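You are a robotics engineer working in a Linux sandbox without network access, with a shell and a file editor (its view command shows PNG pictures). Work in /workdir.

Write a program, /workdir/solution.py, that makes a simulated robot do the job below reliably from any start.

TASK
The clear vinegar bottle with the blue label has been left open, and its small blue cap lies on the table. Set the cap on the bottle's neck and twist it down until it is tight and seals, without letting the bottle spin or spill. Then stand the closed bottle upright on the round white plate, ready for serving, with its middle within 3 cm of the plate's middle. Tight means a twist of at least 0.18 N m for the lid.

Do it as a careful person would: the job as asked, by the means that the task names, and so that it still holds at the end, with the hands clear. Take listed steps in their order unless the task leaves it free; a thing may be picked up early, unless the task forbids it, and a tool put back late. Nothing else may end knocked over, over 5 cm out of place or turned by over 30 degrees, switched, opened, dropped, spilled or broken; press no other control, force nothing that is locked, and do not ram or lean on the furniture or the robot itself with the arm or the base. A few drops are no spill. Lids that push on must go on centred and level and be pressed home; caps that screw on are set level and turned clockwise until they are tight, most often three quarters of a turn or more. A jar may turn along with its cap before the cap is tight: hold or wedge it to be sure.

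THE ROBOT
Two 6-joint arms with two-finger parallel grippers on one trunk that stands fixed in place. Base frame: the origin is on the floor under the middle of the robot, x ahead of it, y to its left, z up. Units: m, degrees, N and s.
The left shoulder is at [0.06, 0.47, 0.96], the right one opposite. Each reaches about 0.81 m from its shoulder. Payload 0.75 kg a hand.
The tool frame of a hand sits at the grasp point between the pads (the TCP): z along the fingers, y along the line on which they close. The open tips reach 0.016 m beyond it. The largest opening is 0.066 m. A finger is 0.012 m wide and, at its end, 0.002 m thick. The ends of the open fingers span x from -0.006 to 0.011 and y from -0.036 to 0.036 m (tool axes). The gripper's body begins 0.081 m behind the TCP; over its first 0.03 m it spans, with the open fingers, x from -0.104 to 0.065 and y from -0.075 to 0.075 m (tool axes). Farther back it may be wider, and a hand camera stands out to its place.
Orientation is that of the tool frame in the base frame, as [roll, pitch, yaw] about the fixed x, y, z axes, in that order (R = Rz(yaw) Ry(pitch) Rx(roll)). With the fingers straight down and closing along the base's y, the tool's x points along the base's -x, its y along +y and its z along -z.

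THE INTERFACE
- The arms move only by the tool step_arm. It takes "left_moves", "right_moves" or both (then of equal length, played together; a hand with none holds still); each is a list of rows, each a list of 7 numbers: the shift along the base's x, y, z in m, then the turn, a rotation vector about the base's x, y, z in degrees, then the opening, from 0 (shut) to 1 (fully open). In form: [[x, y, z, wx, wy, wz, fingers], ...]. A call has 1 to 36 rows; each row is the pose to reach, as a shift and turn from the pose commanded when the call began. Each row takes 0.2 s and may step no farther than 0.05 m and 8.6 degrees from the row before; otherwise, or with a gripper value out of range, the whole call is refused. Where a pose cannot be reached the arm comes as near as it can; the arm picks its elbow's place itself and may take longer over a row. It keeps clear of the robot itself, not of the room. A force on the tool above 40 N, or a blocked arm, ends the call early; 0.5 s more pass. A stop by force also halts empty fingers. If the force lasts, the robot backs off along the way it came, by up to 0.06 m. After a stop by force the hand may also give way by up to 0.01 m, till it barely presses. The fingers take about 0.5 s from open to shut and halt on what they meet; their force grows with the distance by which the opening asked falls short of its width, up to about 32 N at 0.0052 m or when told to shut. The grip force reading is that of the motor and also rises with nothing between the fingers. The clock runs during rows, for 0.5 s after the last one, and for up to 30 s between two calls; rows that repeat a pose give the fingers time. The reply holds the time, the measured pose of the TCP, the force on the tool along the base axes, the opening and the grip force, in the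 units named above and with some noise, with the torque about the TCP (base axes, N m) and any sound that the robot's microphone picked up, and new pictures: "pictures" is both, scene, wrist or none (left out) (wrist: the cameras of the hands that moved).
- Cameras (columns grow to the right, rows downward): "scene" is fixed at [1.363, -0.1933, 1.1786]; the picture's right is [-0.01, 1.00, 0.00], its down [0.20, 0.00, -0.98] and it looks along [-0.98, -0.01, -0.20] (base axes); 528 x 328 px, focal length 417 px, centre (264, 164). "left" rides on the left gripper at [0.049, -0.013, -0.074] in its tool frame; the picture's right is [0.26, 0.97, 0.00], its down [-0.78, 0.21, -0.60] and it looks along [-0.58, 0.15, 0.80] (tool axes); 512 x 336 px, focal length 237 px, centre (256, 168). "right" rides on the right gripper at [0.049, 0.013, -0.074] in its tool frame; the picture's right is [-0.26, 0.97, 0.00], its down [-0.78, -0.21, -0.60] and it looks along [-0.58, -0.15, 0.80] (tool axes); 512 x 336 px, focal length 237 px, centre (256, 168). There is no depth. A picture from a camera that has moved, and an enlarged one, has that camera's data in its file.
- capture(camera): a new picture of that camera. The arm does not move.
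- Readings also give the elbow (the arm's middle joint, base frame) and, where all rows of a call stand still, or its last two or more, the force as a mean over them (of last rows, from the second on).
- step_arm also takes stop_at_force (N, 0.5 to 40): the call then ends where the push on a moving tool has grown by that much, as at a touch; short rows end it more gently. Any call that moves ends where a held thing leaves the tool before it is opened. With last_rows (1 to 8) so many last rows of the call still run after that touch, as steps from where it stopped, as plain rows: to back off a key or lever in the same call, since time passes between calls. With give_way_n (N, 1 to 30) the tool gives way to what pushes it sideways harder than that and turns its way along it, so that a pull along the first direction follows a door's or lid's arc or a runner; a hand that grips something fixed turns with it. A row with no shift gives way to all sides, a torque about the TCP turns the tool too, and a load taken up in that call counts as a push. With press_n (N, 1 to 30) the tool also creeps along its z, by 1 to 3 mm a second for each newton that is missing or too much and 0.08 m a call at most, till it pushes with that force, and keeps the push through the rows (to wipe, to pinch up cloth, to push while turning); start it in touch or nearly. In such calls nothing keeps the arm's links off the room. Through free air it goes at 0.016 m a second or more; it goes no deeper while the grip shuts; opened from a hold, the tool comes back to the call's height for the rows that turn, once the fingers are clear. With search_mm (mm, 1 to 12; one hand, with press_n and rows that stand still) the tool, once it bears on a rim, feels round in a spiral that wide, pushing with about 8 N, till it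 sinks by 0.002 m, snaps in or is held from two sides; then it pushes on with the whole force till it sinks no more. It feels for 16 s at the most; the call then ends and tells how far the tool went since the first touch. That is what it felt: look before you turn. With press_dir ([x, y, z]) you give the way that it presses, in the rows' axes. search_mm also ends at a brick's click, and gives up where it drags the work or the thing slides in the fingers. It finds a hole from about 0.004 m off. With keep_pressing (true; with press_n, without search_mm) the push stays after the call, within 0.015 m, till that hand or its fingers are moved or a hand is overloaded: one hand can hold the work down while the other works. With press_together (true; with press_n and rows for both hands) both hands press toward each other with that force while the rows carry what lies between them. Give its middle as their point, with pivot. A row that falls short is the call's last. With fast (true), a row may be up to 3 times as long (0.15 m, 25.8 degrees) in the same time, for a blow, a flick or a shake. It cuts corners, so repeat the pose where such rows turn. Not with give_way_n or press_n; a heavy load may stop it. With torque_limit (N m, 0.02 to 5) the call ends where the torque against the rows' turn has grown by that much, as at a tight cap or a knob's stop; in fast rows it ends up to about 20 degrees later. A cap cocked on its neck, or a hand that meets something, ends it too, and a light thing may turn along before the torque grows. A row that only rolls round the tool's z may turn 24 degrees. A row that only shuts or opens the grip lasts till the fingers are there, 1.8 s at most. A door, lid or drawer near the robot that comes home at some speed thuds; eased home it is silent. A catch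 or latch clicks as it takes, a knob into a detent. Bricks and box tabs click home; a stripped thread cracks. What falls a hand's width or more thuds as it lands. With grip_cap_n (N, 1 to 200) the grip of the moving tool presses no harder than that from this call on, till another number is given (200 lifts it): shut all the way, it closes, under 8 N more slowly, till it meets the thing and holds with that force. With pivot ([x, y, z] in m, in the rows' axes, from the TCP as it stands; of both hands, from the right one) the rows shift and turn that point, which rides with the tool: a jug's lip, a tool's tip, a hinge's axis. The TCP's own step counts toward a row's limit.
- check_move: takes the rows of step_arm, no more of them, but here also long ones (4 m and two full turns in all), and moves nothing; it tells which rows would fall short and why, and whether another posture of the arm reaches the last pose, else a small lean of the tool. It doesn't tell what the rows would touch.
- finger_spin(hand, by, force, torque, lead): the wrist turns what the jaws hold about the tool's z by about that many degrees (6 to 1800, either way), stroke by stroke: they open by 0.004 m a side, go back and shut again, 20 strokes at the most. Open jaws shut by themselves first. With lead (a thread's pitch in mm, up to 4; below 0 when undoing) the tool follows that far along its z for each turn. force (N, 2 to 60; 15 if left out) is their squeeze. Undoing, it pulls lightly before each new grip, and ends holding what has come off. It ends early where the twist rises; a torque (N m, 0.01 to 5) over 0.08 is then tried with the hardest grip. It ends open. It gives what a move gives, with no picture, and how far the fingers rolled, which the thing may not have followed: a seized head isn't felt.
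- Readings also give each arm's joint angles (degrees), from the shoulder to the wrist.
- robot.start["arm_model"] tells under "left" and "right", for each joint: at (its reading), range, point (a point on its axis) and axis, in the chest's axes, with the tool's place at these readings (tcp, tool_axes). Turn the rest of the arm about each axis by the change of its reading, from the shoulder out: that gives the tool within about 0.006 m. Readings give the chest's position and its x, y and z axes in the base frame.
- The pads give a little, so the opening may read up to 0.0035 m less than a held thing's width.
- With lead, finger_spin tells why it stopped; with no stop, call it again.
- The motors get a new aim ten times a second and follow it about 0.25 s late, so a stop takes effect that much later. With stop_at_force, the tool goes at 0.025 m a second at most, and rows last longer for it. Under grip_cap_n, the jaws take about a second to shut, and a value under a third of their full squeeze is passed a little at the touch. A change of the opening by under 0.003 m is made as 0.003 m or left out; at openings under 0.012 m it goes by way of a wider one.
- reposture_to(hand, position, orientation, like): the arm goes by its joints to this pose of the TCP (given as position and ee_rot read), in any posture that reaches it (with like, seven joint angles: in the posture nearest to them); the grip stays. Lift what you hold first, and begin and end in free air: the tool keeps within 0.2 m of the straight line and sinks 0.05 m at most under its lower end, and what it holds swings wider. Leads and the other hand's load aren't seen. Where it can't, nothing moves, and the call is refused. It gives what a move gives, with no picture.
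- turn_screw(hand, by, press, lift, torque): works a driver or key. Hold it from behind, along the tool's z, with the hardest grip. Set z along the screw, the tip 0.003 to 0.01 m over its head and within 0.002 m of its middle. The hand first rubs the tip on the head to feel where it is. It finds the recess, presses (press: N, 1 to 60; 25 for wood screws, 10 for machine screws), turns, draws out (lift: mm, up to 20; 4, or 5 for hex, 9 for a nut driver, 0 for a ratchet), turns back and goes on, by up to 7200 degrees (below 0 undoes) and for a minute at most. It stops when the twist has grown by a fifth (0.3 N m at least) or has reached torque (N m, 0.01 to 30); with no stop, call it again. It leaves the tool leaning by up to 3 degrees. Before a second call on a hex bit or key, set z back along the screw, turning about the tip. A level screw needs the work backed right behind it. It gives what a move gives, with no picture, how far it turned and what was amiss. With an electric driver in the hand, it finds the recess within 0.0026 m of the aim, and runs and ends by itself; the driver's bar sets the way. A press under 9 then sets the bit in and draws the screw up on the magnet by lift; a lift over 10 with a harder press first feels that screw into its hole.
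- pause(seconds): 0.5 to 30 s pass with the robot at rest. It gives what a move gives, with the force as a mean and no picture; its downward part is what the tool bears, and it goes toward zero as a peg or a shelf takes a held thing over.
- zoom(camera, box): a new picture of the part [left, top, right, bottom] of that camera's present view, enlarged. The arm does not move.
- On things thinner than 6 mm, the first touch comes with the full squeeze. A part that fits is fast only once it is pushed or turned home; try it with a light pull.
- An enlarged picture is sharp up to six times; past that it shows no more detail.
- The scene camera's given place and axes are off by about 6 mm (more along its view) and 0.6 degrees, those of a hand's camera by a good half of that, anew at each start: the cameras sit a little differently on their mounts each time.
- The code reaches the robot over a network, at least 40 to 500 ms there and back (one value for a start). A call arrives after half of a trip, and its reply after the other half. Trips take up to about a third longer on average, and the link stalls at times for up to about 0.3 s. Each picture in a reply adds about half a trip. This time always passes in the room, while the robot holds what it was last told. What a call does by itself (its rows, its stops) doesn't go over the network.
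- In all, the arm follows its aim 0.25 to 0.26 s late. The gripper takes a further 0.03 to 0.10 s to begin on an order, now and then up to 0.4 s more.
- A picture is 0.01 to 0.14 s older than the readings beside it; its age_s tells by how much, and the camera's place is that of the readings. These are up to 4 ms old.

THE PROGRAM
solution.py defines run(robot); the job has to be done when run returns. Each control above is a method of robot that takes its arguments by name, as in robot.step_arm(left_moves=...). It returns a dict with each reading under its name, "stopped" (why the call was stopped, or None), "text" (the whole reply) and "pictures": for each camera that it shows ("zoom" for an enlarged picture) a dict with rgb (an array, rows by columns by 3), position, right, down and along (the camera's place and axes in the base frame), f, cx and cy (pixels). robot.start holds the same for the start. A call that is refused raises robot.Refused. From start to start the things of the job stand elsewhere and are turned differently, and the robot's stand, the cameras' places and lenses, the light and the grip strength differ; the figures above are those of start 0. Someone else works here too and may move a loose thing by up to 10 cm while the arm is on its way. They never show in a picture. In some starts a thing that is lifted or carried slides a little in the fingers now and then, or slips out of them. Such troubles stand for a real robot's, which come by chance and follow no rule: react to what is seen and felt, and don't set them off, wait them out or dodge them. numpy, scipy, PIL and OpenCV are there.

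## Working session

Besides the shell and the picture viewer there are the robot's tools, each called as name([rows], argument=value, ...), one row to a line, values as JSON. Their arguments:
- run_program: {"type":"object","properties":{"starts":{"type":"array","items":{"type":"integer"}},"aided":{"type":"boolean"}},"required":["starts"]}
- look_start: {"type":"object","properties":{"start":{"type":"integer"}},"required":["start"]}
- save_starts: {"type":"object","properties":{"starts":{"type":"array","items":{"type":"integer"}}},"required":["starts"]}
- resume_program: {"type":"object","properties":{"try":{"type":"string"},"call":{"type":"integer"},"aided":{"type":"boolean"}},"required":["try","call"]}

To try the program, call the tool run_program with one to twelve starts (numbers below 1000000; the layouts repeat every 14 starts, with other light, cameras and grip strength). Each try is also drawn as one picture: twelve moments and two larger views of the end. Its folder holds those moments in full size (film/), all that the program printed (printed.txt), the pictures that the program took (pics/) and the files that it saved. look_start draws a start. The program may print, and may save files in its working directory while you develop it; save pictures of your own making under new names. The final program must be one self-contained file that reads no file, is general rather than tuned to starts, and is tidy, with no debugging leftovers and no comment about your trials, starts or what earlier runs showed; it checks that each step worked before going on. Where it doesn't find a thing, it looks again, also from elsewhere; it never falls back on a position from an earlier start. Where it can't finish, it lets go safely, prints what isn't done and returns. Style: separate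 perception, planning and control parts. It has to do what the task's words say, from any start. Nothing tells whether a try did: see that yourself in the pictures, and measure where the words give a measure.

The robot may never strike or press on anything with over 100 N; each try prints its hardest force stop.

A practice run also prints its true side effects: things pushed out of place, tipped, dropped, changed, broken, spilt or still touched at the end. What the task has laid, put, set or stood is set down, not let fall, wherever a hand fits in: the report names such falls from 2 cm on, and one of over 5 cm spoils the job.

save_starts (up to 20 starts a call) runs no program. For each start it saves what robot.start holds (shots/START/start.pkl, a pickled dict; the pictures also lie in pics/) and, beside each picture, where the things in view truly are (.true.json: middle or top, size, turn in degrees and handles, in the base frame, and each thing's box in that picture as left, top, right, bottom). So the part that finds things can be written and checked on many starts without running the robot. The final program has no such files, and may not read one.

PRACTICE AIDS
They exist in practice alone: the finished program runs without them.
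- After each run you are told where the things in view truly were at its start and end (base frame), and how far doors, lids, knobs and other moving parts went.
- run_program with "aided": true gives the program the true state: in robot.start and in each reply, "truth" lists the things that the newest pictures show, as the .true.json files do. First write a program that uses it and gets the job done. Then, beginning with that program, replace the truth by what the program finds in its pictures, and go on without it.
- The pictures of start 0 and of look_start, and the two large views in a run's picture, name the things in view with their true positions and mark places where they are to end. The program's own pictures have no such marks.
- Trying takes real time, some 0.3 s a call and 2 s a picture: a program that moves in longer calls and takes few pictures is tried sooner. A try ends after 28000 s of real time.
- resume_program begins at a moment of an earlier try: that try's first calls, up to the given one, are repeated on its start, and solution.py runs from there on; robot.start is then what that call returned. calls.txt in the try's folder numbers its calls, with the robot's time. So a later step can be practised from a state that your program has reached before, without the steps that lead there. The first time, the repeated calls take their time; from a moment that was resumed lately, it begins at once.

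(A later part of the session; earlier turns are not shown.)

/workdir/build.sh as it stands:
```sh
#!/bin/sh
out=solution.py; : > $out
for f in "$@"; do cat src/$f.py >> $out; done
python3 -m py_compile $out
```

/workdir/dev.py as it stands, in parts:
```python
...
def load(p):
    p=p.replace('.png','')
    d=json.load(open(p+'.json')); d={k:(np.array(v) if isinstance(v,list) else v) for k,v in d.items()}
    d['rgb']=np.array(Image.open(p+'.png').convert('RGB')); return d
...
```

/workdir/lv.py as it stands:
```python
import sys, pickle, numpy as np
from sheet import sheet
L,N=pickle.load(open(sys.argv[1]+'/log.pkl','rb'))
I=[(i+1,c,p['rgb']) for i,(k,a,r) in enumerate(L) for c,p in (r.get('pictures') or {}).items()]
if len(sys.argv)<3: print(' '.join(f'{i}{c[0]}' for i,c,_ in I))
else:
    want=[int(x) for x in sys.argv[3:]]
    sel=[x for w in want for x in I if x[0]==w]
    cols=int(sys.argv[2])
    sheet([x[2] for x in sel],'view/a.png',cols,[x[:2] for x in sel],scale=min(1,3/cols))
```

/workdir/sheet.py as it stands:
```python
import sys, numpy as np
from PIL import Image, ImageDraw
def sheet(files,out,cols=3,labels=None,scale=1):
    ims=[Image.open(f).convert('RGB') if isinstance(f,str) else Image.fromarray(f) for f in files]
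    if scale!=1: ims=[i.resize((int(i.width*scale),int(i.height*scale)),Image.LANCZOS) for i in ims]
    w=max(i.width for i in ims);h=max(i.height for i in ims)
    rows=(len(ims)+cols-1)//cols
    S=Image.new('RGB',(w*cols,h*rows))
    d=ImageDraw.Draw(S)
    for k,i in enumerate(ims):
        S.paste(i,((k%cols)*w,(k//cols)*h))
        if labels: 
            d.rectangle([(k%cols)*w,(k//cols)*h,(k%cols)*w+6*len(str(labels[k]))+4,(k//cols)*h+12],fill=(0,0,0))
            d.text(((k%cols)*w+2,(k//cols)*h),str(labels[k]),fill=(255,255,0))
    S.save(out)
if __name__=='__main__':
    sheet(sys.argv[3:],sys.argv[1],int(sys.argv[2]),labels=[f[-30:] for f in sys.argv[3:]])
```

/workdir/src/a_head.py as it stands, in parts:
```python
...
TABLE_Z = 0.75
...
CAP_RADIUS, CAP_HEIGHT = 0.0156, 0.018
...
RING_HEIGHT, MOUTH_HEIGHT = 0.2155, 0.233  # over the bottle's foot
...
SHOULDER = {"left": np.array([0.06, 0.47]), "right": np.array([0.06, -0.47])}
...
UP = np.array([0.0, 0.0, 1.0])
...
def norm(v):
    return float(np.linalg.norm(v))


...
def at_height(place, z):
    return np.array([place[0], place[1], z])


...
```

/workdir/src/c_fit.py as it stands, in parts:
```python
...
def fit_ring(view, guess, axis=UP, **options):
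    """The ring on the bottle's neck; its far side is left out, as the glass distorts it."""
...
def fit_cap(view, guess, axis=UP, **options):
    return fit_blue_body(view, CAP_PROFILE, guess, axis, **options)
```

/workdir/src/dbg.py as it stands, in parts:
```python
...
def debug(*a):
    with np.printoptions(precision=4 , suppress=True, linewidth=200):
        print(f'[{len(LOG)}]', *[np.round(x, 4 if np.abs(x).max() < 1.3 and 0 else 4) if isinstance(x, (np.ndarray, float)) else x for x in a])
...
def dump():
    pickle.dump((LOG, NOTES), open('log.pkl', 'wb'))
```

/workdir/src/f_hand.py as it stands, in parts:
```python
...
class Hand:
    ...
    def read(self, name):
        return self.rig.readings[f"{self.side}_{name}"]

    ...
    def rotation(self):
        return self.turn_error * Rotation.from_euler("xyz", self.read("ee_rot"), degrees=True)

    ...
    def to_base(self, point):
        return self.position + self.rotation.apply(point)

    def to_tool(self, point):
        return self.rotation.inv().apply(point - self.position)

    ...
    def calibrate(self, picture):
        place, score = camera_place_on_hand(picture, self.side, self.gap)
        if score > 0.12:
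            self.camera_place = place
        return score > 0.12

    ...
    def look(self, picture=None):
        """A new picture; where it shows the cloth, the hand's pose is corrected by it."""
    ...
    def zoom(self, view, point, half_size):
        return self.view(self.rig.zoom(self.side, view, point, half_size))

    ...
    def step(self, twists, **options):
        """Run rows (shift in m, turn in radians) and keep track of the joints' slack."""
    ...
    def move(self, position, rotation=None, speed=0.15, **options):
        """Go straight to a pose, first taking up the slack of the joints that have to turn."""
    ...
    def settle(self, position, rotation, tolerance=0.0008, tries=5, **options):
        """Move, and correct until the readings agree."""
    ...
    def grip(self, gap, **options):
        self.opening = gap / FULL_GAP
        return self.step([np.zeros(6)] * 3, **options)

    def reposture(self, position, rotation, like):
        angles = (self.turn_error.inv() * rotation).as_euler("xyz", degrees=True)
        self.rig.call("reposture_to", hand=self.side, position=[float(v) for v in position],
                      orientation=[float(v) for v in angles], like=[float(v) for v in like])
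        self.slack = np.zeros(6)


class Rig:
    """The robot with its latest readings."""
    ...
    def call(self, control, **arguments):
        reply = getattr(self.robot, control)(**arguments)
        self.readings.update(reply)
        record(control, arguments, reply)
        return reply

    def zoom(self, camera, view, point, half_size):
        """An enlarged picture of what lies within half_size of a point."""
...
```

View /workdir/view/a.png

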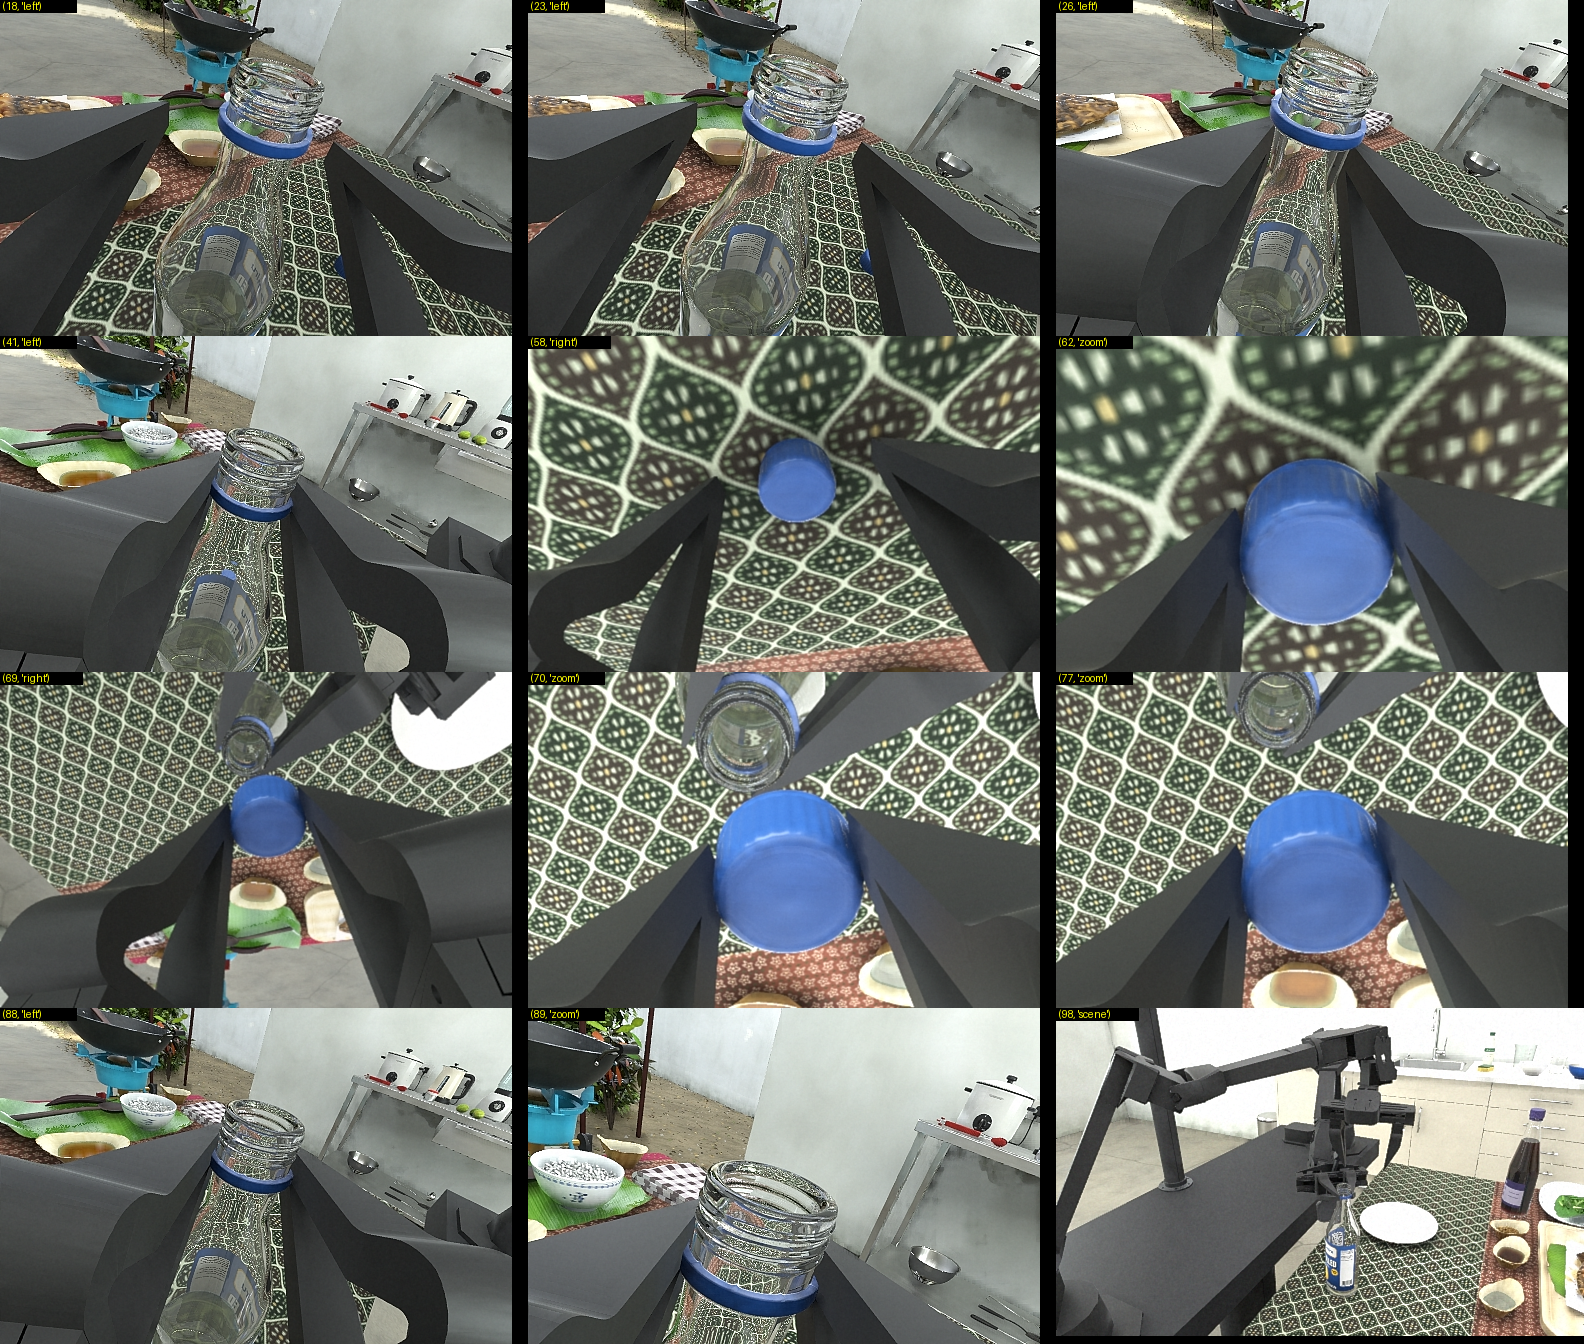

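```bash
cd /workdir; cat > src/x3.py <<'EOF'
def pointing_down(heading):
    return Rotation.from_euler("ZY", [heading, 180], degrees=True)
def pointing_level(heading):
    return Rotation.from_euler("ZYZ", [heading, 90, 180], degrees=True)
def bearing(a, b):
    return float(np.degrees(np.arctan2(b[1] - a[1], b[0] - a[0])))
def shot(rig, *cams):
    for c in cams:
        p = rig.call('capture', camera=c)['pictures'][c]
def run(robot):
    try: job(robot)
    finally: dump()
def job(robot):
    rig = Rig(robot); L, R = rig.left, rig.right
    def tr(): return [(t['name'][:3], t['centre'], t['tilt'], t['yaw']) for t in rig.readings['truth'] if t['name'][:3] in ('lid', 'vin')]
    T = {t['name']: t for t in robot.start['truth']}
    bottle = at_height(T['vinegar bottle']['centre'], 0.75); cap = np.array(T['lid']['centre']); plate = np.array(T['side plate']['centre'])
    for h in (L, R):
        h.calibrate(robot.start['pictures'][h.side]); h.look(robot.start['pictures'][h.side])
    R.move(np.array([0.33, -0.33, 1.1]), pointing_down(0))
    ring = bottle + RING_HEIGHT * UP
    head = bearing(SHOULDER['left'], ring) + 12; rot = pointing_level(head); ahead = rot.apply(UP)
    L.move(at_height(L.position, 1.15))
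    L.reposture(at_height(ring - 0.16 * ahead, 1.15), rot, [60, 10, 0, 130, -160, 50, 0])
    L.look()
    G = np.array([0.0155, 0, 0.003])
    for back, search in ((0.14, 0.035), (0.07, 0.02), (0.03, 0.008), (0, 0.006), (0, 0.004)):
        L.settle(ring - rot.apply(G) - back * ahead, rot, tolerance=0.001 if back < 0.05 else 0.005, tries=3)
        v = L.look(); f = fit_ring(v, ring, search=search); debug('ring', f.centre, f.support, L.to_tool(f.centre) * 1000)
        ring = f.centre
    L.grip(0.034); L.grip(0.0, grip_cap_n=200); debug(L.gap, L.read('grip_force'), L.read('contact_force'))
    def ringlook():
        v = L.look(); f = fit_ring(v, L.to_base(G), search=0.02); debug('ring', f.centre, f.support, L.to_tool(f.centre) * 1000, L.gap, L.read('contact_force'), tr()); return f
    f = ringlook()
    ring = f.centre
    down = pointing_down(0)
    # the right hand looks at the ring
    rr = ring.copy()
    for off, search in (([-0.02, 0, 0.10], 0.04), ([-0.015, 0, 0.06], 0.01), ([0, 0, 0.05], 0.006)):
        R.settle(rr + off, down, tolerance=0.003, tries=2)
        v = R.look(); f = fit_ring(v, at_height(rr, TABLE_Z + RING_HEIGHT), search=search, height_known=True); debug('R ring', f.centre, f.support, tr())
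        z = R.zoom(v, f.centre, 0.03); g = fit_ring(z, f.centre, search=0.003); debug('R ring zoom', g.centre, g.support)
        rr = f.centre
    R.move(at_height(R.position, 1.06), down); R.move(at_height(cap, 1.06), down)
    for up, search in ((0.12, 0.03), (0.04, 0.01), (0.0, 0.006), (0, 0.004)):
        R.settle(at_height(cap, 0.771 + up), down, tolerance=0.0008 if up < 0.03 else 0.005, tries=3)
        v = R.look(); f = fit_cap(v, cap, search=search); debug('cap', f.centre, f.support, R.to_tool(f.centre) * 1000); cap = f.centre
    R.grip(0.04); R.grip(0.0); debug(R.gap, R.read('grip_force'))
    C = np.array([0, 0, 0.012])
    def caplook():
        v = R.look(); z = R.zoom(v, R.to_base(C), 0.03)
        f = fit_cap(z, R.to_base(C), -R.rotation.apply(UP), search=0.005); debug('cap', R.to_tool(f.centre) * 1000, R.rotation.inv().apply(f.axis), f.support, R.gap, tr())
        return R.to_tool(f.centre)
    caplook()
    R.move(at_height(R.position, 1.05), down); C = caplook()
    aim = at_height(rr, TABLE_Z + MOUTH_HEIGHT + CAP_HEIGHT / 2)
    R.settle(aim + 0.03 * UP - down.apply(C), down, tolerance=0.003, tries=2); C = caplook()
    def sidelook(guess=None):
        v = L.look(); z = L.zoom(v, L.to_base(G + [0.02, 0, 0]), 0.03)
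        f = fit_ring(z, L.to_base(G), search=0.006)
        c = fit_cap(z, at_height(f.centre, R.to_base(C)[2]), search=0.008)
        debug('side', f.centre, f.support, c.centre, c.support, (c.centre - f.centre) * 1000, 'R', R.to_base(C), tr(), R.gap, R.read('contact_force'))
        return c.centre - f.centre, c.support
    for up in (0.008, 0.005, 0.003):
        R.settle(aim + up * UP - down.apply(C), down, tolerance=0.0008, tries=3)
        d, s = sidelook()
        if s > 0.25: aim = at_height(R.to_base(C) - d, aim[2])
    r = R.step([np.zeros(6)] * 8, press_n=5); print(r['text']); sidelook(); caplook()
    r = R.step([np.zeros(6)] * 8, press_n=8, search_mm=4); print(r['text']); sidelook(); caplook()
    r = rig.call('finger_spin', hand='right', by=720, force=25, torque=0.3, lead=3); print(r['text']); sidelook(); shot(rig, 'scene', 'right')
EOF
./build.sh a_head dbg b_view c_fit f_hand x3; python3 - <<'EOF'
import pickle,numpy as np
for s in range(14):
    d=pickle.load(open(f'/workdir/shots/{s}/start.pkl','rb'))
    import json
    T={}
    for c in ('scene','left','right'):
        for t in json.load(open(f'/workdir/shots/{s}/pics/000_{c}.true.json'))['things']: T[t['name']]=t['centre']
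    b=np.array(T.get('vinegar bottle',[0,0,0])[:2]);c=np.array(T.get('lid',[0,0,0])[:2]);p=np.array(T.get('side plate',[0,0,0])[:2])
    print(s,'bottle',b,'cap',c,'plate',p,'b-c %.3f b-p %.3f  L %.3f R %.3f'%(np.linalg.norm(b-c),np.linalg.norm(b-p),np.linalg.norm(b-[.06,.47]),np.linalg.norm(b-[.06,-.47])), np.round(d['left_position'],2), np.round(d['right_position'],2))
EOF
```

```text
0 bottle [ 0.502 -0.099] cap [0 0] plate [0.438 0.25 ] b-c 0.512 b-p 0.355  L 0.721 R 0.577 [0.27 0.11 1.11] [ 0.31 -0.74  1.07]
1 bottle [0.375 0.007] cap [ 0.44 -0.15] plate [0.401 0.299] b-c 0.170 b-p 0.293  L 0.560 R 0.572 [0.27 0.12 1.13] [ 0.28 -0.09  1.09]
2 bottle [ 0.425 -0.003] cap [ 0.39 -0.2 ] plate [0.366 0.193] b-c 0.200 b-p 0.205  L 0.597 R 0.593 [0.27 0.11 1.09] [ 0.31 -0.17  1.09]
3 bottle [ 0.317 -0.046] cap [ 0.39 -0.2 ] plate [0.318 0.205] b-c 0.170 b-p 0.251  L 0.576 R 0.496 [0.28 0.09 1.09] [ 0.31 -0.18  1.09]
4 bottle [ 0.44  -0.073] cap [ 0.39 -0.15] plate [0.336 0.193] b-c 0.092 b-p 0.286  L 0.663 R 0.550 [0.27 0.11 1.09] [ 0.3  -0.19  1.14]
5 bottle [ 0.518 -0.2  ] cap [ 0.44 -0.2 ] plate [0.416 0.072] b-c 0.078 b-p 0.290  L 0.812 R 0.532 [0.29 0.02 1.09] [ 0.34 -0.31  1.14]
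6 bottle [0.293 0.005] cap [ 0.39 -0.15] plate [0.384 0.265] b-c 0.183 b-p 0.275  L 0.520 R 0.529 [0.26 0.12 1.09] [ 0.27 -0.11  1.09]
7 bottle [ 0.48 -0.12] cap [ 0.34 -0.15] plate [0.347 0.247] b-c 0.143 b-p 0.390  L 0.724 R 0.547 [0.27 0.11 1.09] [ 0.3  -0.19  1.09]
8 bottle [ 0.48  -0.032] cap [ 0.39 -0.15] plate [0.422 0.155] b-c 0.148 b-p 0.196  L 0.655 R 0.607 [0.28 0.09 1.11] [ 0.31 -0.17  1.13]
9 bottle [0.479 0.032] cap [ 0.39 -0.15] plate [0.35  0.226] b-c 0.203 b-p 0.233  L 0.606 R 0.654 [0.27 0.12 1.09] [ 0.28 -0.08  1.09]
10 bottle [ 0.309 -0.043] cap [ 0.39 -0.15] plate [0.334 0.332] b-c 0.134 b-p 0.376  L 0.570 R 0.494 [0.27 0.11 1.09] [ 0.27 -0.1   1.09]
11 bottle [0.506 0.01 ] cap [ 0.39 -0.1 ] plate [0.401 0.219] b-c 0.160 b-p 0.234  L 0.641 R 0.655 [0.26 0.13 1.13] [ 0.28 -0.08  1.09]
12 bottle [0.392 0.006] cap [ 0.39 -0.15] plate [0.304 0.182] b-c 0.156 b-p 0.197  L 0.571 R 0.580 [0.31 0.17 1.09] [ 0.27 -0.1   1.09]
13 bottle [0.404 0.036] cap [ 0.39 -0.1 ] plate [0.309 0.237] b-c 0.137 b-p 0.222  L 0.554 R 0.612 [0.34 0.24 1.09] [ 0.28 -0.07  1.09]
```

run_program(starts=[3,6], aided=true)

```text
start 3: the program ran to its end; ended at 136 s after 87 calls; force stops 0; side effects: vinegar is still touched; picture: runs/007_start3/film.png
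truly, at the start (base frame, m): vinegar bottle middle [0.317, -0.046, 0.866], turned 156.0 degrees; side plate middle [0.318, 0.205, 0.76], turned 99.0 degrees; lid middle [0.39, -0.2, 0.759], turned -90.0 degrees
truly, at the end (base frame, m): vinegar bottle middle [0.316, -0.04, 0.867], turned 156.0 degrees; side plate middle [0.318, 0.205, 0.76], turned 99.0 degrees; lid middle [0.317, -0.044, 0.98], turned 159.0 degrees; water cup middle [0.618, -0.003, 0.774], turned -122.0 degrees; palm syrup cup middle [0.662, -0.146, 0.77], turned -110.0 degrees; tamarind cup middle [0.633, 0.162, 0.772], turned -104.0 degrees
ft_mean force: [-0.6, -0.71, 0.04]
left_torque: [-0.25, -0.21, -0.03]
left_finger_gap: 0.0245
left_grip_force: 32.6
left_joint angles: [69.4, 29.4, 0.0, 114.1, -156.1, 57.0, -12.4]
left_elbow: [0.1301, 0.283, 1.1922]
right_position: [0.3204, -0.0513, 0.9927]
right_ee_rot: [-179.9, -0.2, -177.7]
right_contact_force: [-0.2, 2.1, 1.6]
right_mean force: [8.93, 12.37, 10.75]
right_torque: [-0.09, 0.17, -0.03]
right_finger_gap: 0.0299
right_grip_force: 33.1
right_joint angles: [58.1, 28.1, 0.0, 62.7, 0.1, 89.4, 55.7]
right_elbow: [0.162, -0.3051, 1.1969]
right joints allow a turn about the tool's z of: [120.0, -230.0]
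the right tool went since the first touch: [-0.0011, 0.0, -0.011]
chest position: [-0.0002, 0.0, 0.9599]
chest axes: [[1.0, 0.0, 0.0001], [0.0, 1.0, 0.0], [-0.0001, 0.0, 1.0]]
stopped in row 8 (right hand): it sank and bears again, or is held from two sides; the commanded pose is now the measured one
[79] look left None -3.0049
[80] side [ 0.3247 -0.0387  0.9663] 0.887 [ 0.3247 -0.0393  0.9808] 0.4559 [ 0.0232 -0.6507 14.4326] R [ 0.3202 -0.051   0.9803] [('vin', [0.317, -0.042, 0.867], 1, 156.0), ('lid', [0.316, -0.044, 0.981], 1, -101.0)] 0.0299 [-0.2, 2.1, 1.6]
[81] look right [ 2.2701 -1.5718 -2.4049] 0.7782
[82] cap [ 2.9463  1.1683 10.2166] [ 0. -0. -1.] 0.1669 0.0299 [('vin', [0.317, -0.042, 0.867], 1, 156.0), ('lid', [0.316, -0.044, 0.981], 1, -101.0)]
clock: 134.5
left_position: [0.3238, -0.0348, 0.9547]
left_ee_rot: [53.3, -87.9, 77.2]
left_contact_force: [-0.2, 0.4, 1.3]
left_torque: [0.03, 0.06, 0.03]
left_finger_gap: 0.0244
left_grip_force: 33.1
left_joint angles: [69.3, 29.5, 0.0, 114.1, -156.2, 57.3, -12.2]
left_elbow: [0.131, 0.283, 1.1919]
right_position: [0.3207, -0.0517, 1.0323]
right_ee_rot: [-179.7, 0.0, 63.3]
right_contact_force: [-7.0, -12.4, -9.1]
right_torque: [0.39, -0.16, 0.11]
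right_finger_gap: 0.066
right_grip_force: 0.0
right_joint angles: [58.0, 28.4, 0.0, 54.6, 0.3, 97.0, 174.6]
right_elbow: [0.1631, -0.3051, 1.1961]
chest position: [-0.0001, 0.0, 0.9599]
chest axes: [[1.0, 0.0, 0.0], [0.0, 1.0, 0.0], [0.0, 0.0, 1.0]]
stopped: the force on the tool changed by as much as was asked; the commanded pose is now the measured one
fingers rolled: 101.0
strokes: 3
[84] look left None -3.0049
[85] side [ 0.3256 -0.0378  0.9669] 0.8379 [ 0.3256 -0.0378  1.0201] 0.0 [ 0.      0.     53.1623] R [ 0.3211 -0.0506  1.0201] [('vin', [0.316, -0.04, 0.867], 2, 156.0), ('lid', [0.317, -0.044, 0.98], 2, 159.0)] 0.066 [-7.0, -12.4, -9.1]

start 6: the program ran to its end; ended at 149 s after 90 calls; force stops 0; side effects: vinegar is still touched; vinegar/cap is still touched; picture: runs/007_start6/film.png
truly, at the start (base frame, m): vinegar bottle middle [0.293, 0.005, 0.866], turned 153.0 degrees; side plate middle [0.384, 0.265, 0.76], turned -18.0 degrees; lid middle [0.39, -0.15, 0.759], turned -90.0 degrees
truly, at the end (base frame, m): vinegar bottle middle [0.291, 0.008, 0.867], turned 154.0 degrees; side plate middle [0.384, 0.265, 0.76], turned -18.0 degrees; lid middle [0.293, 0.008, 0.979], turned 124.0 degrees; water cup middle [0.618, 0.047, 0.774], turned -122.0 degrees; palm syrup cup middle [0.662, -0.096, 0.77], turned -110.0 degrees; tamarind cup middle [0.633, 0.212, 0.772], turned -104.0 degrees
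6, 14.0]
left_contact_force: [-0.8, 1.3, 1.4]
left_mean force: [0.59, -0.34, 0.06]
left_torque: [0.24, 0.17, 0.01]
left_finger_gap: 0.0245
left_grip_force: 32.7
left_joint angles: [71.3, 23.2, 0.0, 126.5, -157.0, 61.2, -10.2]
left_elbow: [0.1152, 0.3059, 1.212]
right_position: [0.2952, 0.0008, 0.9876]
right_ee_rot: [-178.8, 0.7, -177.2]
right_contact_force: [-5.2, -12.1, -5.7]
right_mean force: [1.75, 2.39, 15.2]
right_torque: [0.2, -0.15, 0.01]
right_finger_gap: 0.0306
right_grip_force: 33.1
right_joint angles: [63.9, 37.5, 0.0, 47.7, -1.2, 95.5, 61.0]
right_elbow: [0.1609, -0.2639, 1.162]
right joints allow a turn about the tool's z of: [110.0, -230.0]
the right tool went since the first touch: [0.0003, 0.0036, -0.0131]
chest position: [0.0001, 0.0001, 0.9601]
chest axes: [[1.0, 0.0, 0.0], [0.0, 1.0, 0.0], [0.0, 0.0, 1.0]]
stopped in row 8 (right hand): it sank and bears again, or is held from two sides; the commanded pose is now the measured one
[82] look left [ 1.023  -0.389   0.0603] -1.4658
[83] side [0.2912 0.0049 0.9667] 0.7977 [0.291  0.0052 0.9737] 0.4695 [-0.2025  0.2941  7.0248] R [0.2962 0.0007 0.9791] [('vin', [0.293, 0.007, 0.867], 1, 154.0), ('lid', [0.293, 0.008, 0.981], 1, -91.0)] 0.0306 [-5.2, -12.1, -5.7]
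[84] look right [ 2.6147 -0.5181 -2.4398] 2.6387
[85] cap [2.2878 0.9803 6.5078] [ 0. -0. -1.] 0.1449 0.0306 [('vin', [0.293, 0.007, 0.867], 1, 154.0), ('lid', [0.293, 0.008, 0.981], 1, -91.0)]
clock: 146.7
left_position: [0.2888, 0.0072, 0.9512]
left_ee_rot: [113.3, -88.8, 15.4]
left_contact_force: [-0.8, -0.4, -0.2]
left_torque: [0.0, -0.05, 0.05]
left_finger_gap: 0.0241
left_grip_force: 33.5
left_joint angles: [71.3, 23.3, 0.0, 126.5, -157.0, 61.3, -10.3]
left_elbow: [0.1152, 0.3059, 1.212]
right_position: [0.296, 0.0006, 0.9879]
right_ee_rot: [179.3, 1.3, 92.8]
right_contact_force: [-4.0, -7.1, 0.0]
right_torque: [0.31, -0.21, 0.1]
right_finger_gap: 0.0306
right_grip_force: 22.2
right_joint angles: [63.8, 37.5, 0.0, 47.5, -1.3, 95.6, 150.8]
right_elbow: [0.1609, -0.2639, 1.162]
chest position: [0.0001, 0.0001, 0.9601]
chest axes: [[1.0, 0.0, 0.0], [0.0, 1.0, 0.0], [0.0, 0.0, 1.0]]
fingers rolled: 143.0
strokes: 5
stopped: the arm has no room for the strokes
[87] look left [ 0.9551 -0.4178  0.1478] -2.2379
[88] side [0.2908 0.0047 0.9663] 0.792 [0.2914 0.0039 0.9789] 0.6321 [ 0.5846 -0.8054 12.5523] R [0.2959 0.0001 0.9793] [('vin', [0.291, 0.008, 0.867], 1, 154.0), ('lid', [0.293, 0.008, 0.979], 1, 124.0)] 0.0306 [-4.0, -7.1, 0.0]
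```

```bash
cd /workdir; for r in 007_start3 007_start6; do grep '^\[' runs/$r/printed.txt | grep -v ' look ' | sed -n '/R ring/,$p' | cut -c1-290; grep -h 'stopped\|went since' runs/$r/printed.txt; python3 lv.py runs/$r; done
```

```text
[25] R ring [ 0.3228 -0.0519  0.9655] 0.6868 [('vin', [0.318, -0.045, 0.867], 1, 156.0), ('lid', [0.39, -0.2, 0.759], 0, -90.0)]
[26] R ring zoom [ 0.3227 -0.0514  0.9669] 0.8463
[27]   move right [ 0.3078 -0.0519  1.0255] err [ 1.2193 -1.1028  2.0409] [-0.188   0.2611 -0.0962] [12.6, 24.0, 6.9] None
[28] R ring [ 0.3225 -0.0513  0.9655] 0.7557 [('vin', [0.318, -0.045, 0.867], 1, 156.0), ('lid', [0.39, -0.2, 0.759], 0, -90.0)]
[29] R ring zoom [ 0.3224 -0.0509  0.9664] 0.904
[30]   move right [ 0.3225 -0.0513  1.0155] err [-0.6475 -0.7244  3.9019] [-0.5005  0.2964 -0.0594] [-11.3, -17.8, -6.5] None
[31]   move right [ 0.3225 -0.0513  1.0155] err [-0.3475 -1.2244  1.4019] [ 0.094  -0.1112  0.1255] [-13.6, -19.7, -8.3] None
[32] R ring [ 0.322  -0.051   0.9655] 0.7068 [('vin', [0.318, -0.045, 0.867], 1, 156.0), ('lid', [0.39, -0.2, 0.759], 0, -90.0)]
[33] R ring zoom [ 0.3219 -0.0507  0.9666] 0.8738
[34]   move right [ 0.3222 -0.0525  1.06  ] err [0.6   0.5   0.207] [-0.0581  0.0612  0.1599] [-14.1, -21.4, -12.1] None
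[35]   move right [ 0.39 -0.2   1.06] err [ 2.8   -0.6   -0.393] [-0.4591 -0.6378  0.1349] [15.0, 13.0, 8.2] None
[36]   move right [ 0.39  -0.2    0.891] err [-3.7   -2.1   15.407] [-1.356   1.5625  0.2006] [1.6, 0.0, 6.4] None
[37]   move right [ 0.39  -0.2    0.891] err [ 1.2   -0.8    0.807] [ 0.1561  0.0812 -0.3394] [-12.5, -9.1, -1.0] None
[38] cap [ 0.3921 -0.2053  0.7563] 0.9139 [  0.8895  -3.0086 135.5431]
[39]   move right [ 0.3921 -0.2053  0.811 ] err [-1.8233  0.8112 -0.9211] [-0.0715 -0.3454 -0.0225] [-0.1, 1.3, 5.6] None
[40] cap [ 0.3917 -0.2047  0.758 ] 0.8329 [-1.6976 -0.0799 52.1336]
[41]   move right [ 0.3917 -0.2047  0.771 ] err [-0.0317 -1.1163  1.6313] [ 0.2241  0.4164 -0.2152] [3.0, 2.0, 4.8] None
[42]   move right [ 0.3917 -0.2047  0.771 ] err [0.1683 1.6837 0.7313] [ 0.0251 -0.0838 -0.2298] [-11.6, -9.1, 3.3] None
[43]   move right [ 0.3917 -0.2047  0.771 ] err [-0.8317  0.2837 -1.5687] [-0.3968 -0.2966  0.265 ] [9.3, 7.9, -5.6] None
[44] cap [ 0.3915 -0.2046  0.7586] 0.6667 [-0.6494 -0.2689 11.1035]
[45]   move right [ 0.3915 -0.2046  0.771 ] err [0.4993 0.3875 0.2548] [0.175  0.163  0.0407] [-1.9, -2.9, -6.7] None
[46] cap [ 0.3916 -0.2047  0.7587] 0.647 [ 0.4453 -0.4407 12.4872]
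[48] 0.0304 33.1
[50] cap [ 0.5576 -0.225  12.9095] [-0.  0. -1.] 0.5601 0.0304 [('vin', [0.318, -0.044, 0.867], 1, 156.0), ('lid', [0.39, -0.199, 0.76], 0, -90.0)]
[51]   move right [ 0.3919 -0.2031  1.05  ] err [10.4     4.5    -2.0892] [ 0.1955 -0.1304  0.2529] [-0.6, 0.3, -8.3] None
[53] cap [ 0.682  -0.1154 12.656 ] [-0.  0. -1.] 0.5607 0.0298 [('vin', [0.318, -0.044, 0.867], 1, 156.0), ('lid', [0.399, -0.193, 1.037], 1, -101.0)]
[54]   move right [ 0.3227 -0.0509  1.0347] err [-2.119   1.7705 13.218 ] [-1.3197  1.1255 -0.248 ] [-12.4, -21.4, -10.6] None
[55]   move right [ 0.3227 -0.0509  1.0347] err [-0.019   0.4705 -0.182 ] [-0.4171  0.0278 -0.2701] [0.6, 2.9, 6.7] None
[57] cap [ 0.5304 -0.1617 13.0105] [-0.  0. -1.] 0.5483 0.0298 [('vin', [0.318, -0.044, 0.867], 1, 156.0), ('lid', [0.318, -0.043, 1.02], 1, -101.0)]
[58]   move right [ 0.3226 -0.0508  1.013 ] err [ 0.2326 -0.7758 -3.2671] [ 0.6221 -0.3111  0.2869] [14.7, 21.9, 5.7] None
[59]   move right [ 0.3226 -0.0508  1.013 ] err [-1.1674 -1.4758 12.5329] [-0.9687  1.0012  0.0297] [7.3, 9.9, -0.7] None
[60]   move right [ 0.3226 -0.0508  1.013 ] err [-0.3674  0.3242  3.9329] [-0.7687  0.1015  0.0035] [-2.3, -1.5, 5.2] None
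[62] side [ 0.3264 -0.0379  0.9658] 0.8464 [ 0.3308 -0.0514  1.0039] 0.3148 [  4.439  -13.5073  38.0865] R [ 0.3217 -0.0505  1.0039] [('vin', [0.318, -0.044, 0.867], 1, 156.0), ('lid', [0.318, -0.043, 1.004], 1, -101.0)] 0.0298 [-2.3, -1.5, 5.2]
[63]   move right [ 0.3178 -0.0368  1.01  ] err [-0.4841  0.0181  0.7329] [ 0.1313 -0.0984 -0.0035] [-12.2, -22.1, -8.6] None
[64]   move right [ 0.3178 -0.0368  1.01  ] err [-0.3841  0.6181 -1.3671] [0.0313 0.0016 0.0004] [4.9, 6.6, 0.1] None
[65]   move right [ 0.3178 -0.0368  1.01  ] err [ 0.3159 -0.2819  1.0329] [0.1313 0.0016 0.0004] [-2.8, -4.8, -8.8] None
[67] side [ 0.3263 -0.0378  0.9658] 0.8345 [ 0.3218 -0.024   0.9989] 0.3653 [-4.5202 13.7838 33.0829] R [ 0.3176 -0.0373  0.998 ] [('vin', [0.318, -0.044, 0.867], 1, 156.0), ('lid', [0.314, -0.03, 0.999], 0, -101.0)] 0.0298 [-2.8, -4.8, -8.8]
[68]   move right [ 0.3226 -0.0509  1.008 ] err [ 0.9795  0.5136 -2.9671] [0.0313 0.0016 0.0004] [13.2, 23.2, 7.0] None
[69]   move right [ 0.3226 -0.0509  1.008 ] err [ 1.0795 -1.2864 -0.2671] [ 0.4313 -0.1983 -0.008 ] [-1.1, 0.5, -8.3] None
[70]   move right [ 0.3226 -0.0509  1.008 ] err [-0.4205 -0.2864 -1.5671] [ 0.1313 -0.2982 -0.0113] [14.0, 22.9, 6.4] None
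[72] side [ 0.3263 -0.0376  0.9659] 0.8401 [ 0.3261 -0.0383  0.994 ] 0.4695 [-0.1909 -0.6981 28.1391] R [ 0.3216 -0.0514  0.9934] [('vin', [0.318, -0.044, 0.867], 1, 156.0), ('lid', [0.318, -0.044, 0.994], 1, -101.0)] 0.0298 [14.0, 22.9, 6.4]
[75] side [ 0.3263 -0.0376  0.9659] 0.8569 [ 0.3258 -0.0381  0.992 ] 0.4156 [-0.5134 -0.5613 26.1251] R [ 0.3213 -0.0513  0.9911] [('vin', [0.318, -0.044, 0.867], 1, 156.0), ('lid', [0.317, -0.044, 0.992], 2, -101.0)] 0.0298 [12.6, 17.1, 11.7]
[77] cap [ 0.5441 -0.0613 12.8273] [-0.  0. -1.] 0.5261 0.0298 [('vin', [0.318, -0.044, 0.867], 1, 156.0), ('lid', [0.317, -0.044, 0.992], 2, -101.0)]
[80] side [ 0.3247 -0.0387  0.9663] 0.887 [ 0.3247 -0.0393  0.9808] 0.4559 [ 0.0232 -0.6507 14.4326] R [ 0.3202 -0.051   0.9803] [('vin', [0.317, -0.042, 0.867], 1, 156.0), ('lid', [0.316, -0.044, 0.981], 1, -101.0)] 0.0299 [-0.2, 2.1, 1.6]
[82] cap [ 2.9463  1.1683 10.2166] [ 0. -0. -1.] 0.1669 0.0299 [('vin', [0.317, -0.042, 0.867], 1, 156.0), ('lid', [0.316, -0.044, 0.981], 1, -101.0)]
[85] side [ 0.3256 -0.0378  0.9669] 0.8379 [ 0.3256 -0.0378  1.0201] 0.0 [ 0.      0.     53.1623] R [ 0.3211 -0.0506  1.0201] [('vin', [0.316, -0.04, 0.867], 2, 156.0), ('lid', [0.317, -0.044, 0.98], 2, 159.0)] 0.066 [-7.0, -12.4, -9.1]
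the right tool went since the first touch: [-0.0011, 0.0, -0.011]
stopped in row 8 (right hand): it sank and bears again, or is held from two sides; the commanded pose is now the measured one
stopped: the force on the tool changed by as much as was asked; the commanded pose is now the measured one
4l 6l 9l 11l 15l 19l 22l 25r 26z 28r 29z 32r 33z 38r 40r 44r 46r 49r 50z 52r 53z 56r 57z 61l 62z 66l 67z 71l 72z 74l 75z 76r 77z 79l 80z 81r 82z 84l 85z 86s 87r
[27] R ring [ 0.2964 -0.002   0.9655] 0.8106 [('vin', [0.293, 0.005, 0.867], 0, 153.0), ('lid', [0.39, -0.15, 0.759], 0, -90.0)]
[28] R ring zoom [ 0.2966 -0.0018  0.9652] 0.922
[29]   move right [ 0.2814 -0.002   1.0255] err [ 0.6829 -2.228  11.6109] [-0.7643  1.1231  0.4426] [9.3, 19.3, 3.6] None
[30]   move right [ 0.2814 -0.002   1.0255] err [-0.5171  0.172   7.0109] [-1.4619  0.1414 -0.0943] [2.4, 5.9, 8.3] None
[31] R ring [ 0.2964 -0.0015  0.9655] 0.8582 [('vin', [0.293, 0.006, 0.867], 0, 154.0), ('lid', [0.39, -0.15, 0.759], 0, -90.0)]
[32] R ring zoom [ 0.2965 -0.0013  0.9659] 0.9325
[33]   move right [ 0.2964 -0.0015  1.0155] err [-1.3484 -2.0334  1.8834] [ 0.4755 -0.1157  0.0252] [-7.1, -12.7, -3.3] None
[34]   move right [ 0.2964 -0.0015  1.0155] err [ 0.3516  2.0666 -4.0166] [ 0.1754 -0.3155  0.0164] [1.1, 2.7, 4.1] None
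[35] R ring [ 0.296  -0.0012  0.9655] 0.8402 [('vin', [0.293, 0.006, 0.867], 0, 154.0), ('lid', [0.39, -0.15, 0.759], 0, -90.0)]
[36] R ring zoom [ 0.296  -0.0011  0.966 ] 0.8517
[37]   move right [0.2968 0.0006 1.06  ] err [  0.1     -2.8    -10.5611] [0.1468 0.2812 0.138 ] [-6.1, -10.5, -3.2] None
[38]   move right [ 0.39 -0.15  1.06] err [ 2.2     2.8    -3.9611] [-0.0435 -1.1951 -0.4281] [17.5, 18.5, 7.8] None
[39]   move right [ 0.39  -0.15   0.891] err [-5.3    -2.     19.6389] [-1.5519  1.392  -0.132 ] [2.7, 1.9, 6.4] None
[40]   move right [ 0.39  -0.15   0.891] err [ 1.5    -1.7     0.3389] [ 0.1465 -0.0185  0.1242] [-12.9, -12.1, -0.5] None
[41] cap [ 0.3918 -0.1566  0.7563] 0.9031 [  1.2937  -3.5336 134.016 ]
[42]   move right [ 0.3918 -0.1566  0.811 ] err [ 0.5914  2.1079 -1.1675] [-0.3102  0.2032  0.2444] [2.5, 3.4, 6.4] None
[43] cap [ 0.3918 -0.1567  0.7575] 0.7988 [ 0.801  -2.4592 52.2954]
[44]   move right [ 0.3918 -0.1567  0.771 ] err [ 0.0683 -1.0836  1.178 ] [-0.2453 -0.3054 -0.1913] [2.3, 2.6, 4.2] None
[45]   move right [ 0.3918 -0.1567  0.771 ] err [ 0.0683  0.9164 -0.922 ] [-0.0461  0.1946 -0.1742] [-9.1, -9.0, 5.0] None
[46]   move right [ 0.3918 -0.1567  0.771 ] err [-0.3317  0.5164 -0.422 ] [ 0.1411 -0.0235  0.3182] [4.9, 5.2, -7.7] None
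[47] cap [ 0.3913 -0.1569  0.7585] 0.6468 [ 0.1708 -0.691  12.1871]
[48]   move right [ 0.3913 -0.1569  0.771 ] err [0.2629 0.5212 0.1155] [ 0.0579 -0.0267 -0.0352] [9.6, 9.9, -5.7] None
[49] cap [ 0.3914 -0.1569  0.7585] 0.6796 [ 0.1362 -0.4804 12.5771]
[51] 0.0302 32.7
[53] cap [-0.8473 -0.3695 11.3084] [-0. -0. -1.] 0.54 0.0302 [('vin', [0.292, 0.006, 0.867], 0, 154.0), ('lid', [0.39, -0.152, 0.759], 0, -90.0)]
[54]   move right [ 0.3905 -0.1583  1.05  ] err [ 9.2    10.9     2.9544] [ 0.5431  0.1461 -0.4301] [-4.9, -3.7, -9.6] None
[56] cap [-0.7521 -0.3761 11.1918] [ 0. -0. -1.] 0.5508 0.0302 [('vin', [0.292, 0.006, 0.867], 1, 154.0), ('lid', [0.399, -0.142, 1.043], 1, -89.0)]
[57]   move right [ 0.2953 -0.0009  1.0332] err [-0.5785 -0.0297 13.5636] [-1.8427  2.0827  0.3458] [-13.4, -28.1, -13.9] None
[58]   move right [ 0.2953 -0.0009  1.0332] err [ 0.8215  0.4703 -0.3364] [-0.3383 -0.4068 -0.1126] [-5.9, -9.2, -2.6] None
[60] cap [-0.7732 -0.331  11.1808] [-0. -0. -1.] 0.5658 0.0302 [('vin', [0.292, 0.006, 0.867], 1, 154.0), ('lid', [0.294, 0.007, 1.022], 1, -90.0)]
[61]   move right [ 0.2953 -0.0009  1.0112] err [ 1.5426  1.9153 -7.603 ] [ 0.6316 -0.0419  0.1123] [14.7, 28.0, 6.9] None
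[62]   move right [ 0.2953 -0.0009  1.0112] err [-0.5574  2.2153 -1.103 ] [-0.1674 -0.037   0.0127] [12.5, 23.5, 4.6] None
[63]   move right [ 0.2953 -0.0009  1.0112] err [ 0.0426 -2.9847  2.197 ] [0.1326 0.1628 0.0214] [-2.2, -4.3, -6.8] None
[65] side [0.2904 0.0038 0.9663] 0.8572 [ 0.2913 -0.0006  1.0038] 0.4163 [ 0.9032 -4.3247 37.5628] R [ 0.2961 -0.0043  1.0022] [('vin', [0.292, 0.006, 0.867], 1, 154.0), ('lid', [0.293, 0.003, 1.004], 1, -90.0)] 0.0302 [-2.2, -4.3, -6.8]
[66]   move right [0.2944 0.0004 1.0082] err [-2.3284  0.6014  6.297 ] [-0.6674  0.1629  0.0203] [-11.5, -26.5, -8.7] None
[67]   move right [0.2944 0.0004 1.0082] err [ 2.8716 -0.5986 -4.203 ] [ 0.4316 -0.0417  0.1124] [-11.8, -21.2, -7.1] None
[68]   move right [0.2944 0.0004 1.0082] err [-3.1284  1.7014 -4.303 ] [ 0.3312 -0.4412  0.094 ] [3.1, 4.7, -5.4] None
[70] side [0.2903 0.0039 0.9665] 0.84 [0.2864 0.0068 0.9942] 0.4491 [-3.9135  2.8736 27.7142] R [0.292  0.0017 0.9927] [('vin', [0.292, 0.006, 0.867], 1, 154.0), ('lid', [0.289, 0.009, 0.993], 1, -90.0)] 0.0302 [3.1, 4.7, -5.4]
[71]   move right [ 0.2951 -0.0008  1.0062] err [2.1732 0.5394 0.597 ] [ 0.1363  0.0806 -0.3826] [12.9, 25.5, 5.3] None
[72]   move right [ 0.2951 -0.0008  1.0062] err [-1.9268 -1.1606 -2.903 ] [ 0.2312 -0.4411  0.0944] [16.1, 30.6, 9.1] None
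[73]   move right [ 0.2951 -0.0008  1.0062] err [-0.5268 -2.9606 -0.403 ] [ 0.7346 -0.0272 -0.1874] [-8.7, -18.8, -10.5] None
[75] side [0.2903 0.0039 0.9664] 0.8562 [0.29   0.0005 0.9951] 0.5408 [-0.3761 -3.3754 28.6727] R [ 0.2954 -0.0043  0.9946] [('vin', [0.292, 0.006, 0.867], 1, 154.0), ('lid', [0.292, 0.003, 0.995], 1, -90.0)] 0.0302 [-8.7, -18.8, -10.5]
[78] side [0.2905 0.004  0.9663] 0.8418 [0.2906 0.0018 0.9927] 0.5512 [ 0.0771 -2.2529 26.376 ] R [ 0.2961 -0.0031  0.9918] [('vin', [0.292, 0.006, 0.867], 1, 154.0), ('lid', [0.293, 0.004, 0.992], 1, -90.0)] 0.0302 [7.6, 14.3, 9.8]
[80] cap [-0.7988 -0.2799 11.1888] [-0.  0. -1.] 0.527 0.0302 [('vin', [0.292, 0.006, 0.867], 1, 154.0), ('lid', [0.293, 0.004, 0.992], 1, -90.0)]
[83] side [0.2912 0.0049 0.9667] 0.7977 [0.291  0.0052 0.9737] 0.4695 [-0.2025  0.2941  7.0248] R [0.2962 0.0007 0.9791] [('vin', [0.293, 0.007, 0.867], 1, 154.0), ('lid', [0.293, 0.008, 0.981], 1, -91.0)] 0.0306 [-5.2, -12.1, -5.7]
[85] cap [2.2878 0.9803 6.5078] [ 0. -0. -1.] 0.1449 0.0306 [('vin', [0.293, 0.007, 0.867], 1, 154.0), ('lid', [0.293, 0.008, 0.981], 1, -91.0)]
[88] side [0.2908 0.0047 0.9663] 0.792 [0.2914 0.0039 0.9789] 0.6321 [ 0.5846 -0.8054 12.5523] R [0.2959 0.0001 0.9793] [('vin', [0.291, 0.008, 0.867], 1, 154.0), ('lid', [0.293, 0.008, 0.979], 1, 124.0)] 0.0306 [-4.0, -7.1, 0.0]
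the right tool went since the first touch: [0.0003, 0.0036, -0.0131]
stopped in row 8 (right hand): it sank and bears again, or is held from two sides; the commanded pose is now the measured one
stopped: the arm has no room for the strokes
4l 6l 10l 14l 17l 21l 24l 27r 28z 31r 32z 35r 36z 41r 43r 47r 49r 52r 53z 55r 56z 59r 60z 64l 65z 69l 70z 74l 75z 77l 78z 79r 80z 82l 83z 84r 85z 87l 88z 89s 90r
```

```bash
cd /workdir; python3 lv.py runs/007_start3 3 25 26 62 72 75 77 80 82 85; cp view/a.png view/b.png; python3 lv.py runs/007_start6 3 75 78 83 85 88 90
```

```text
(no output)
```

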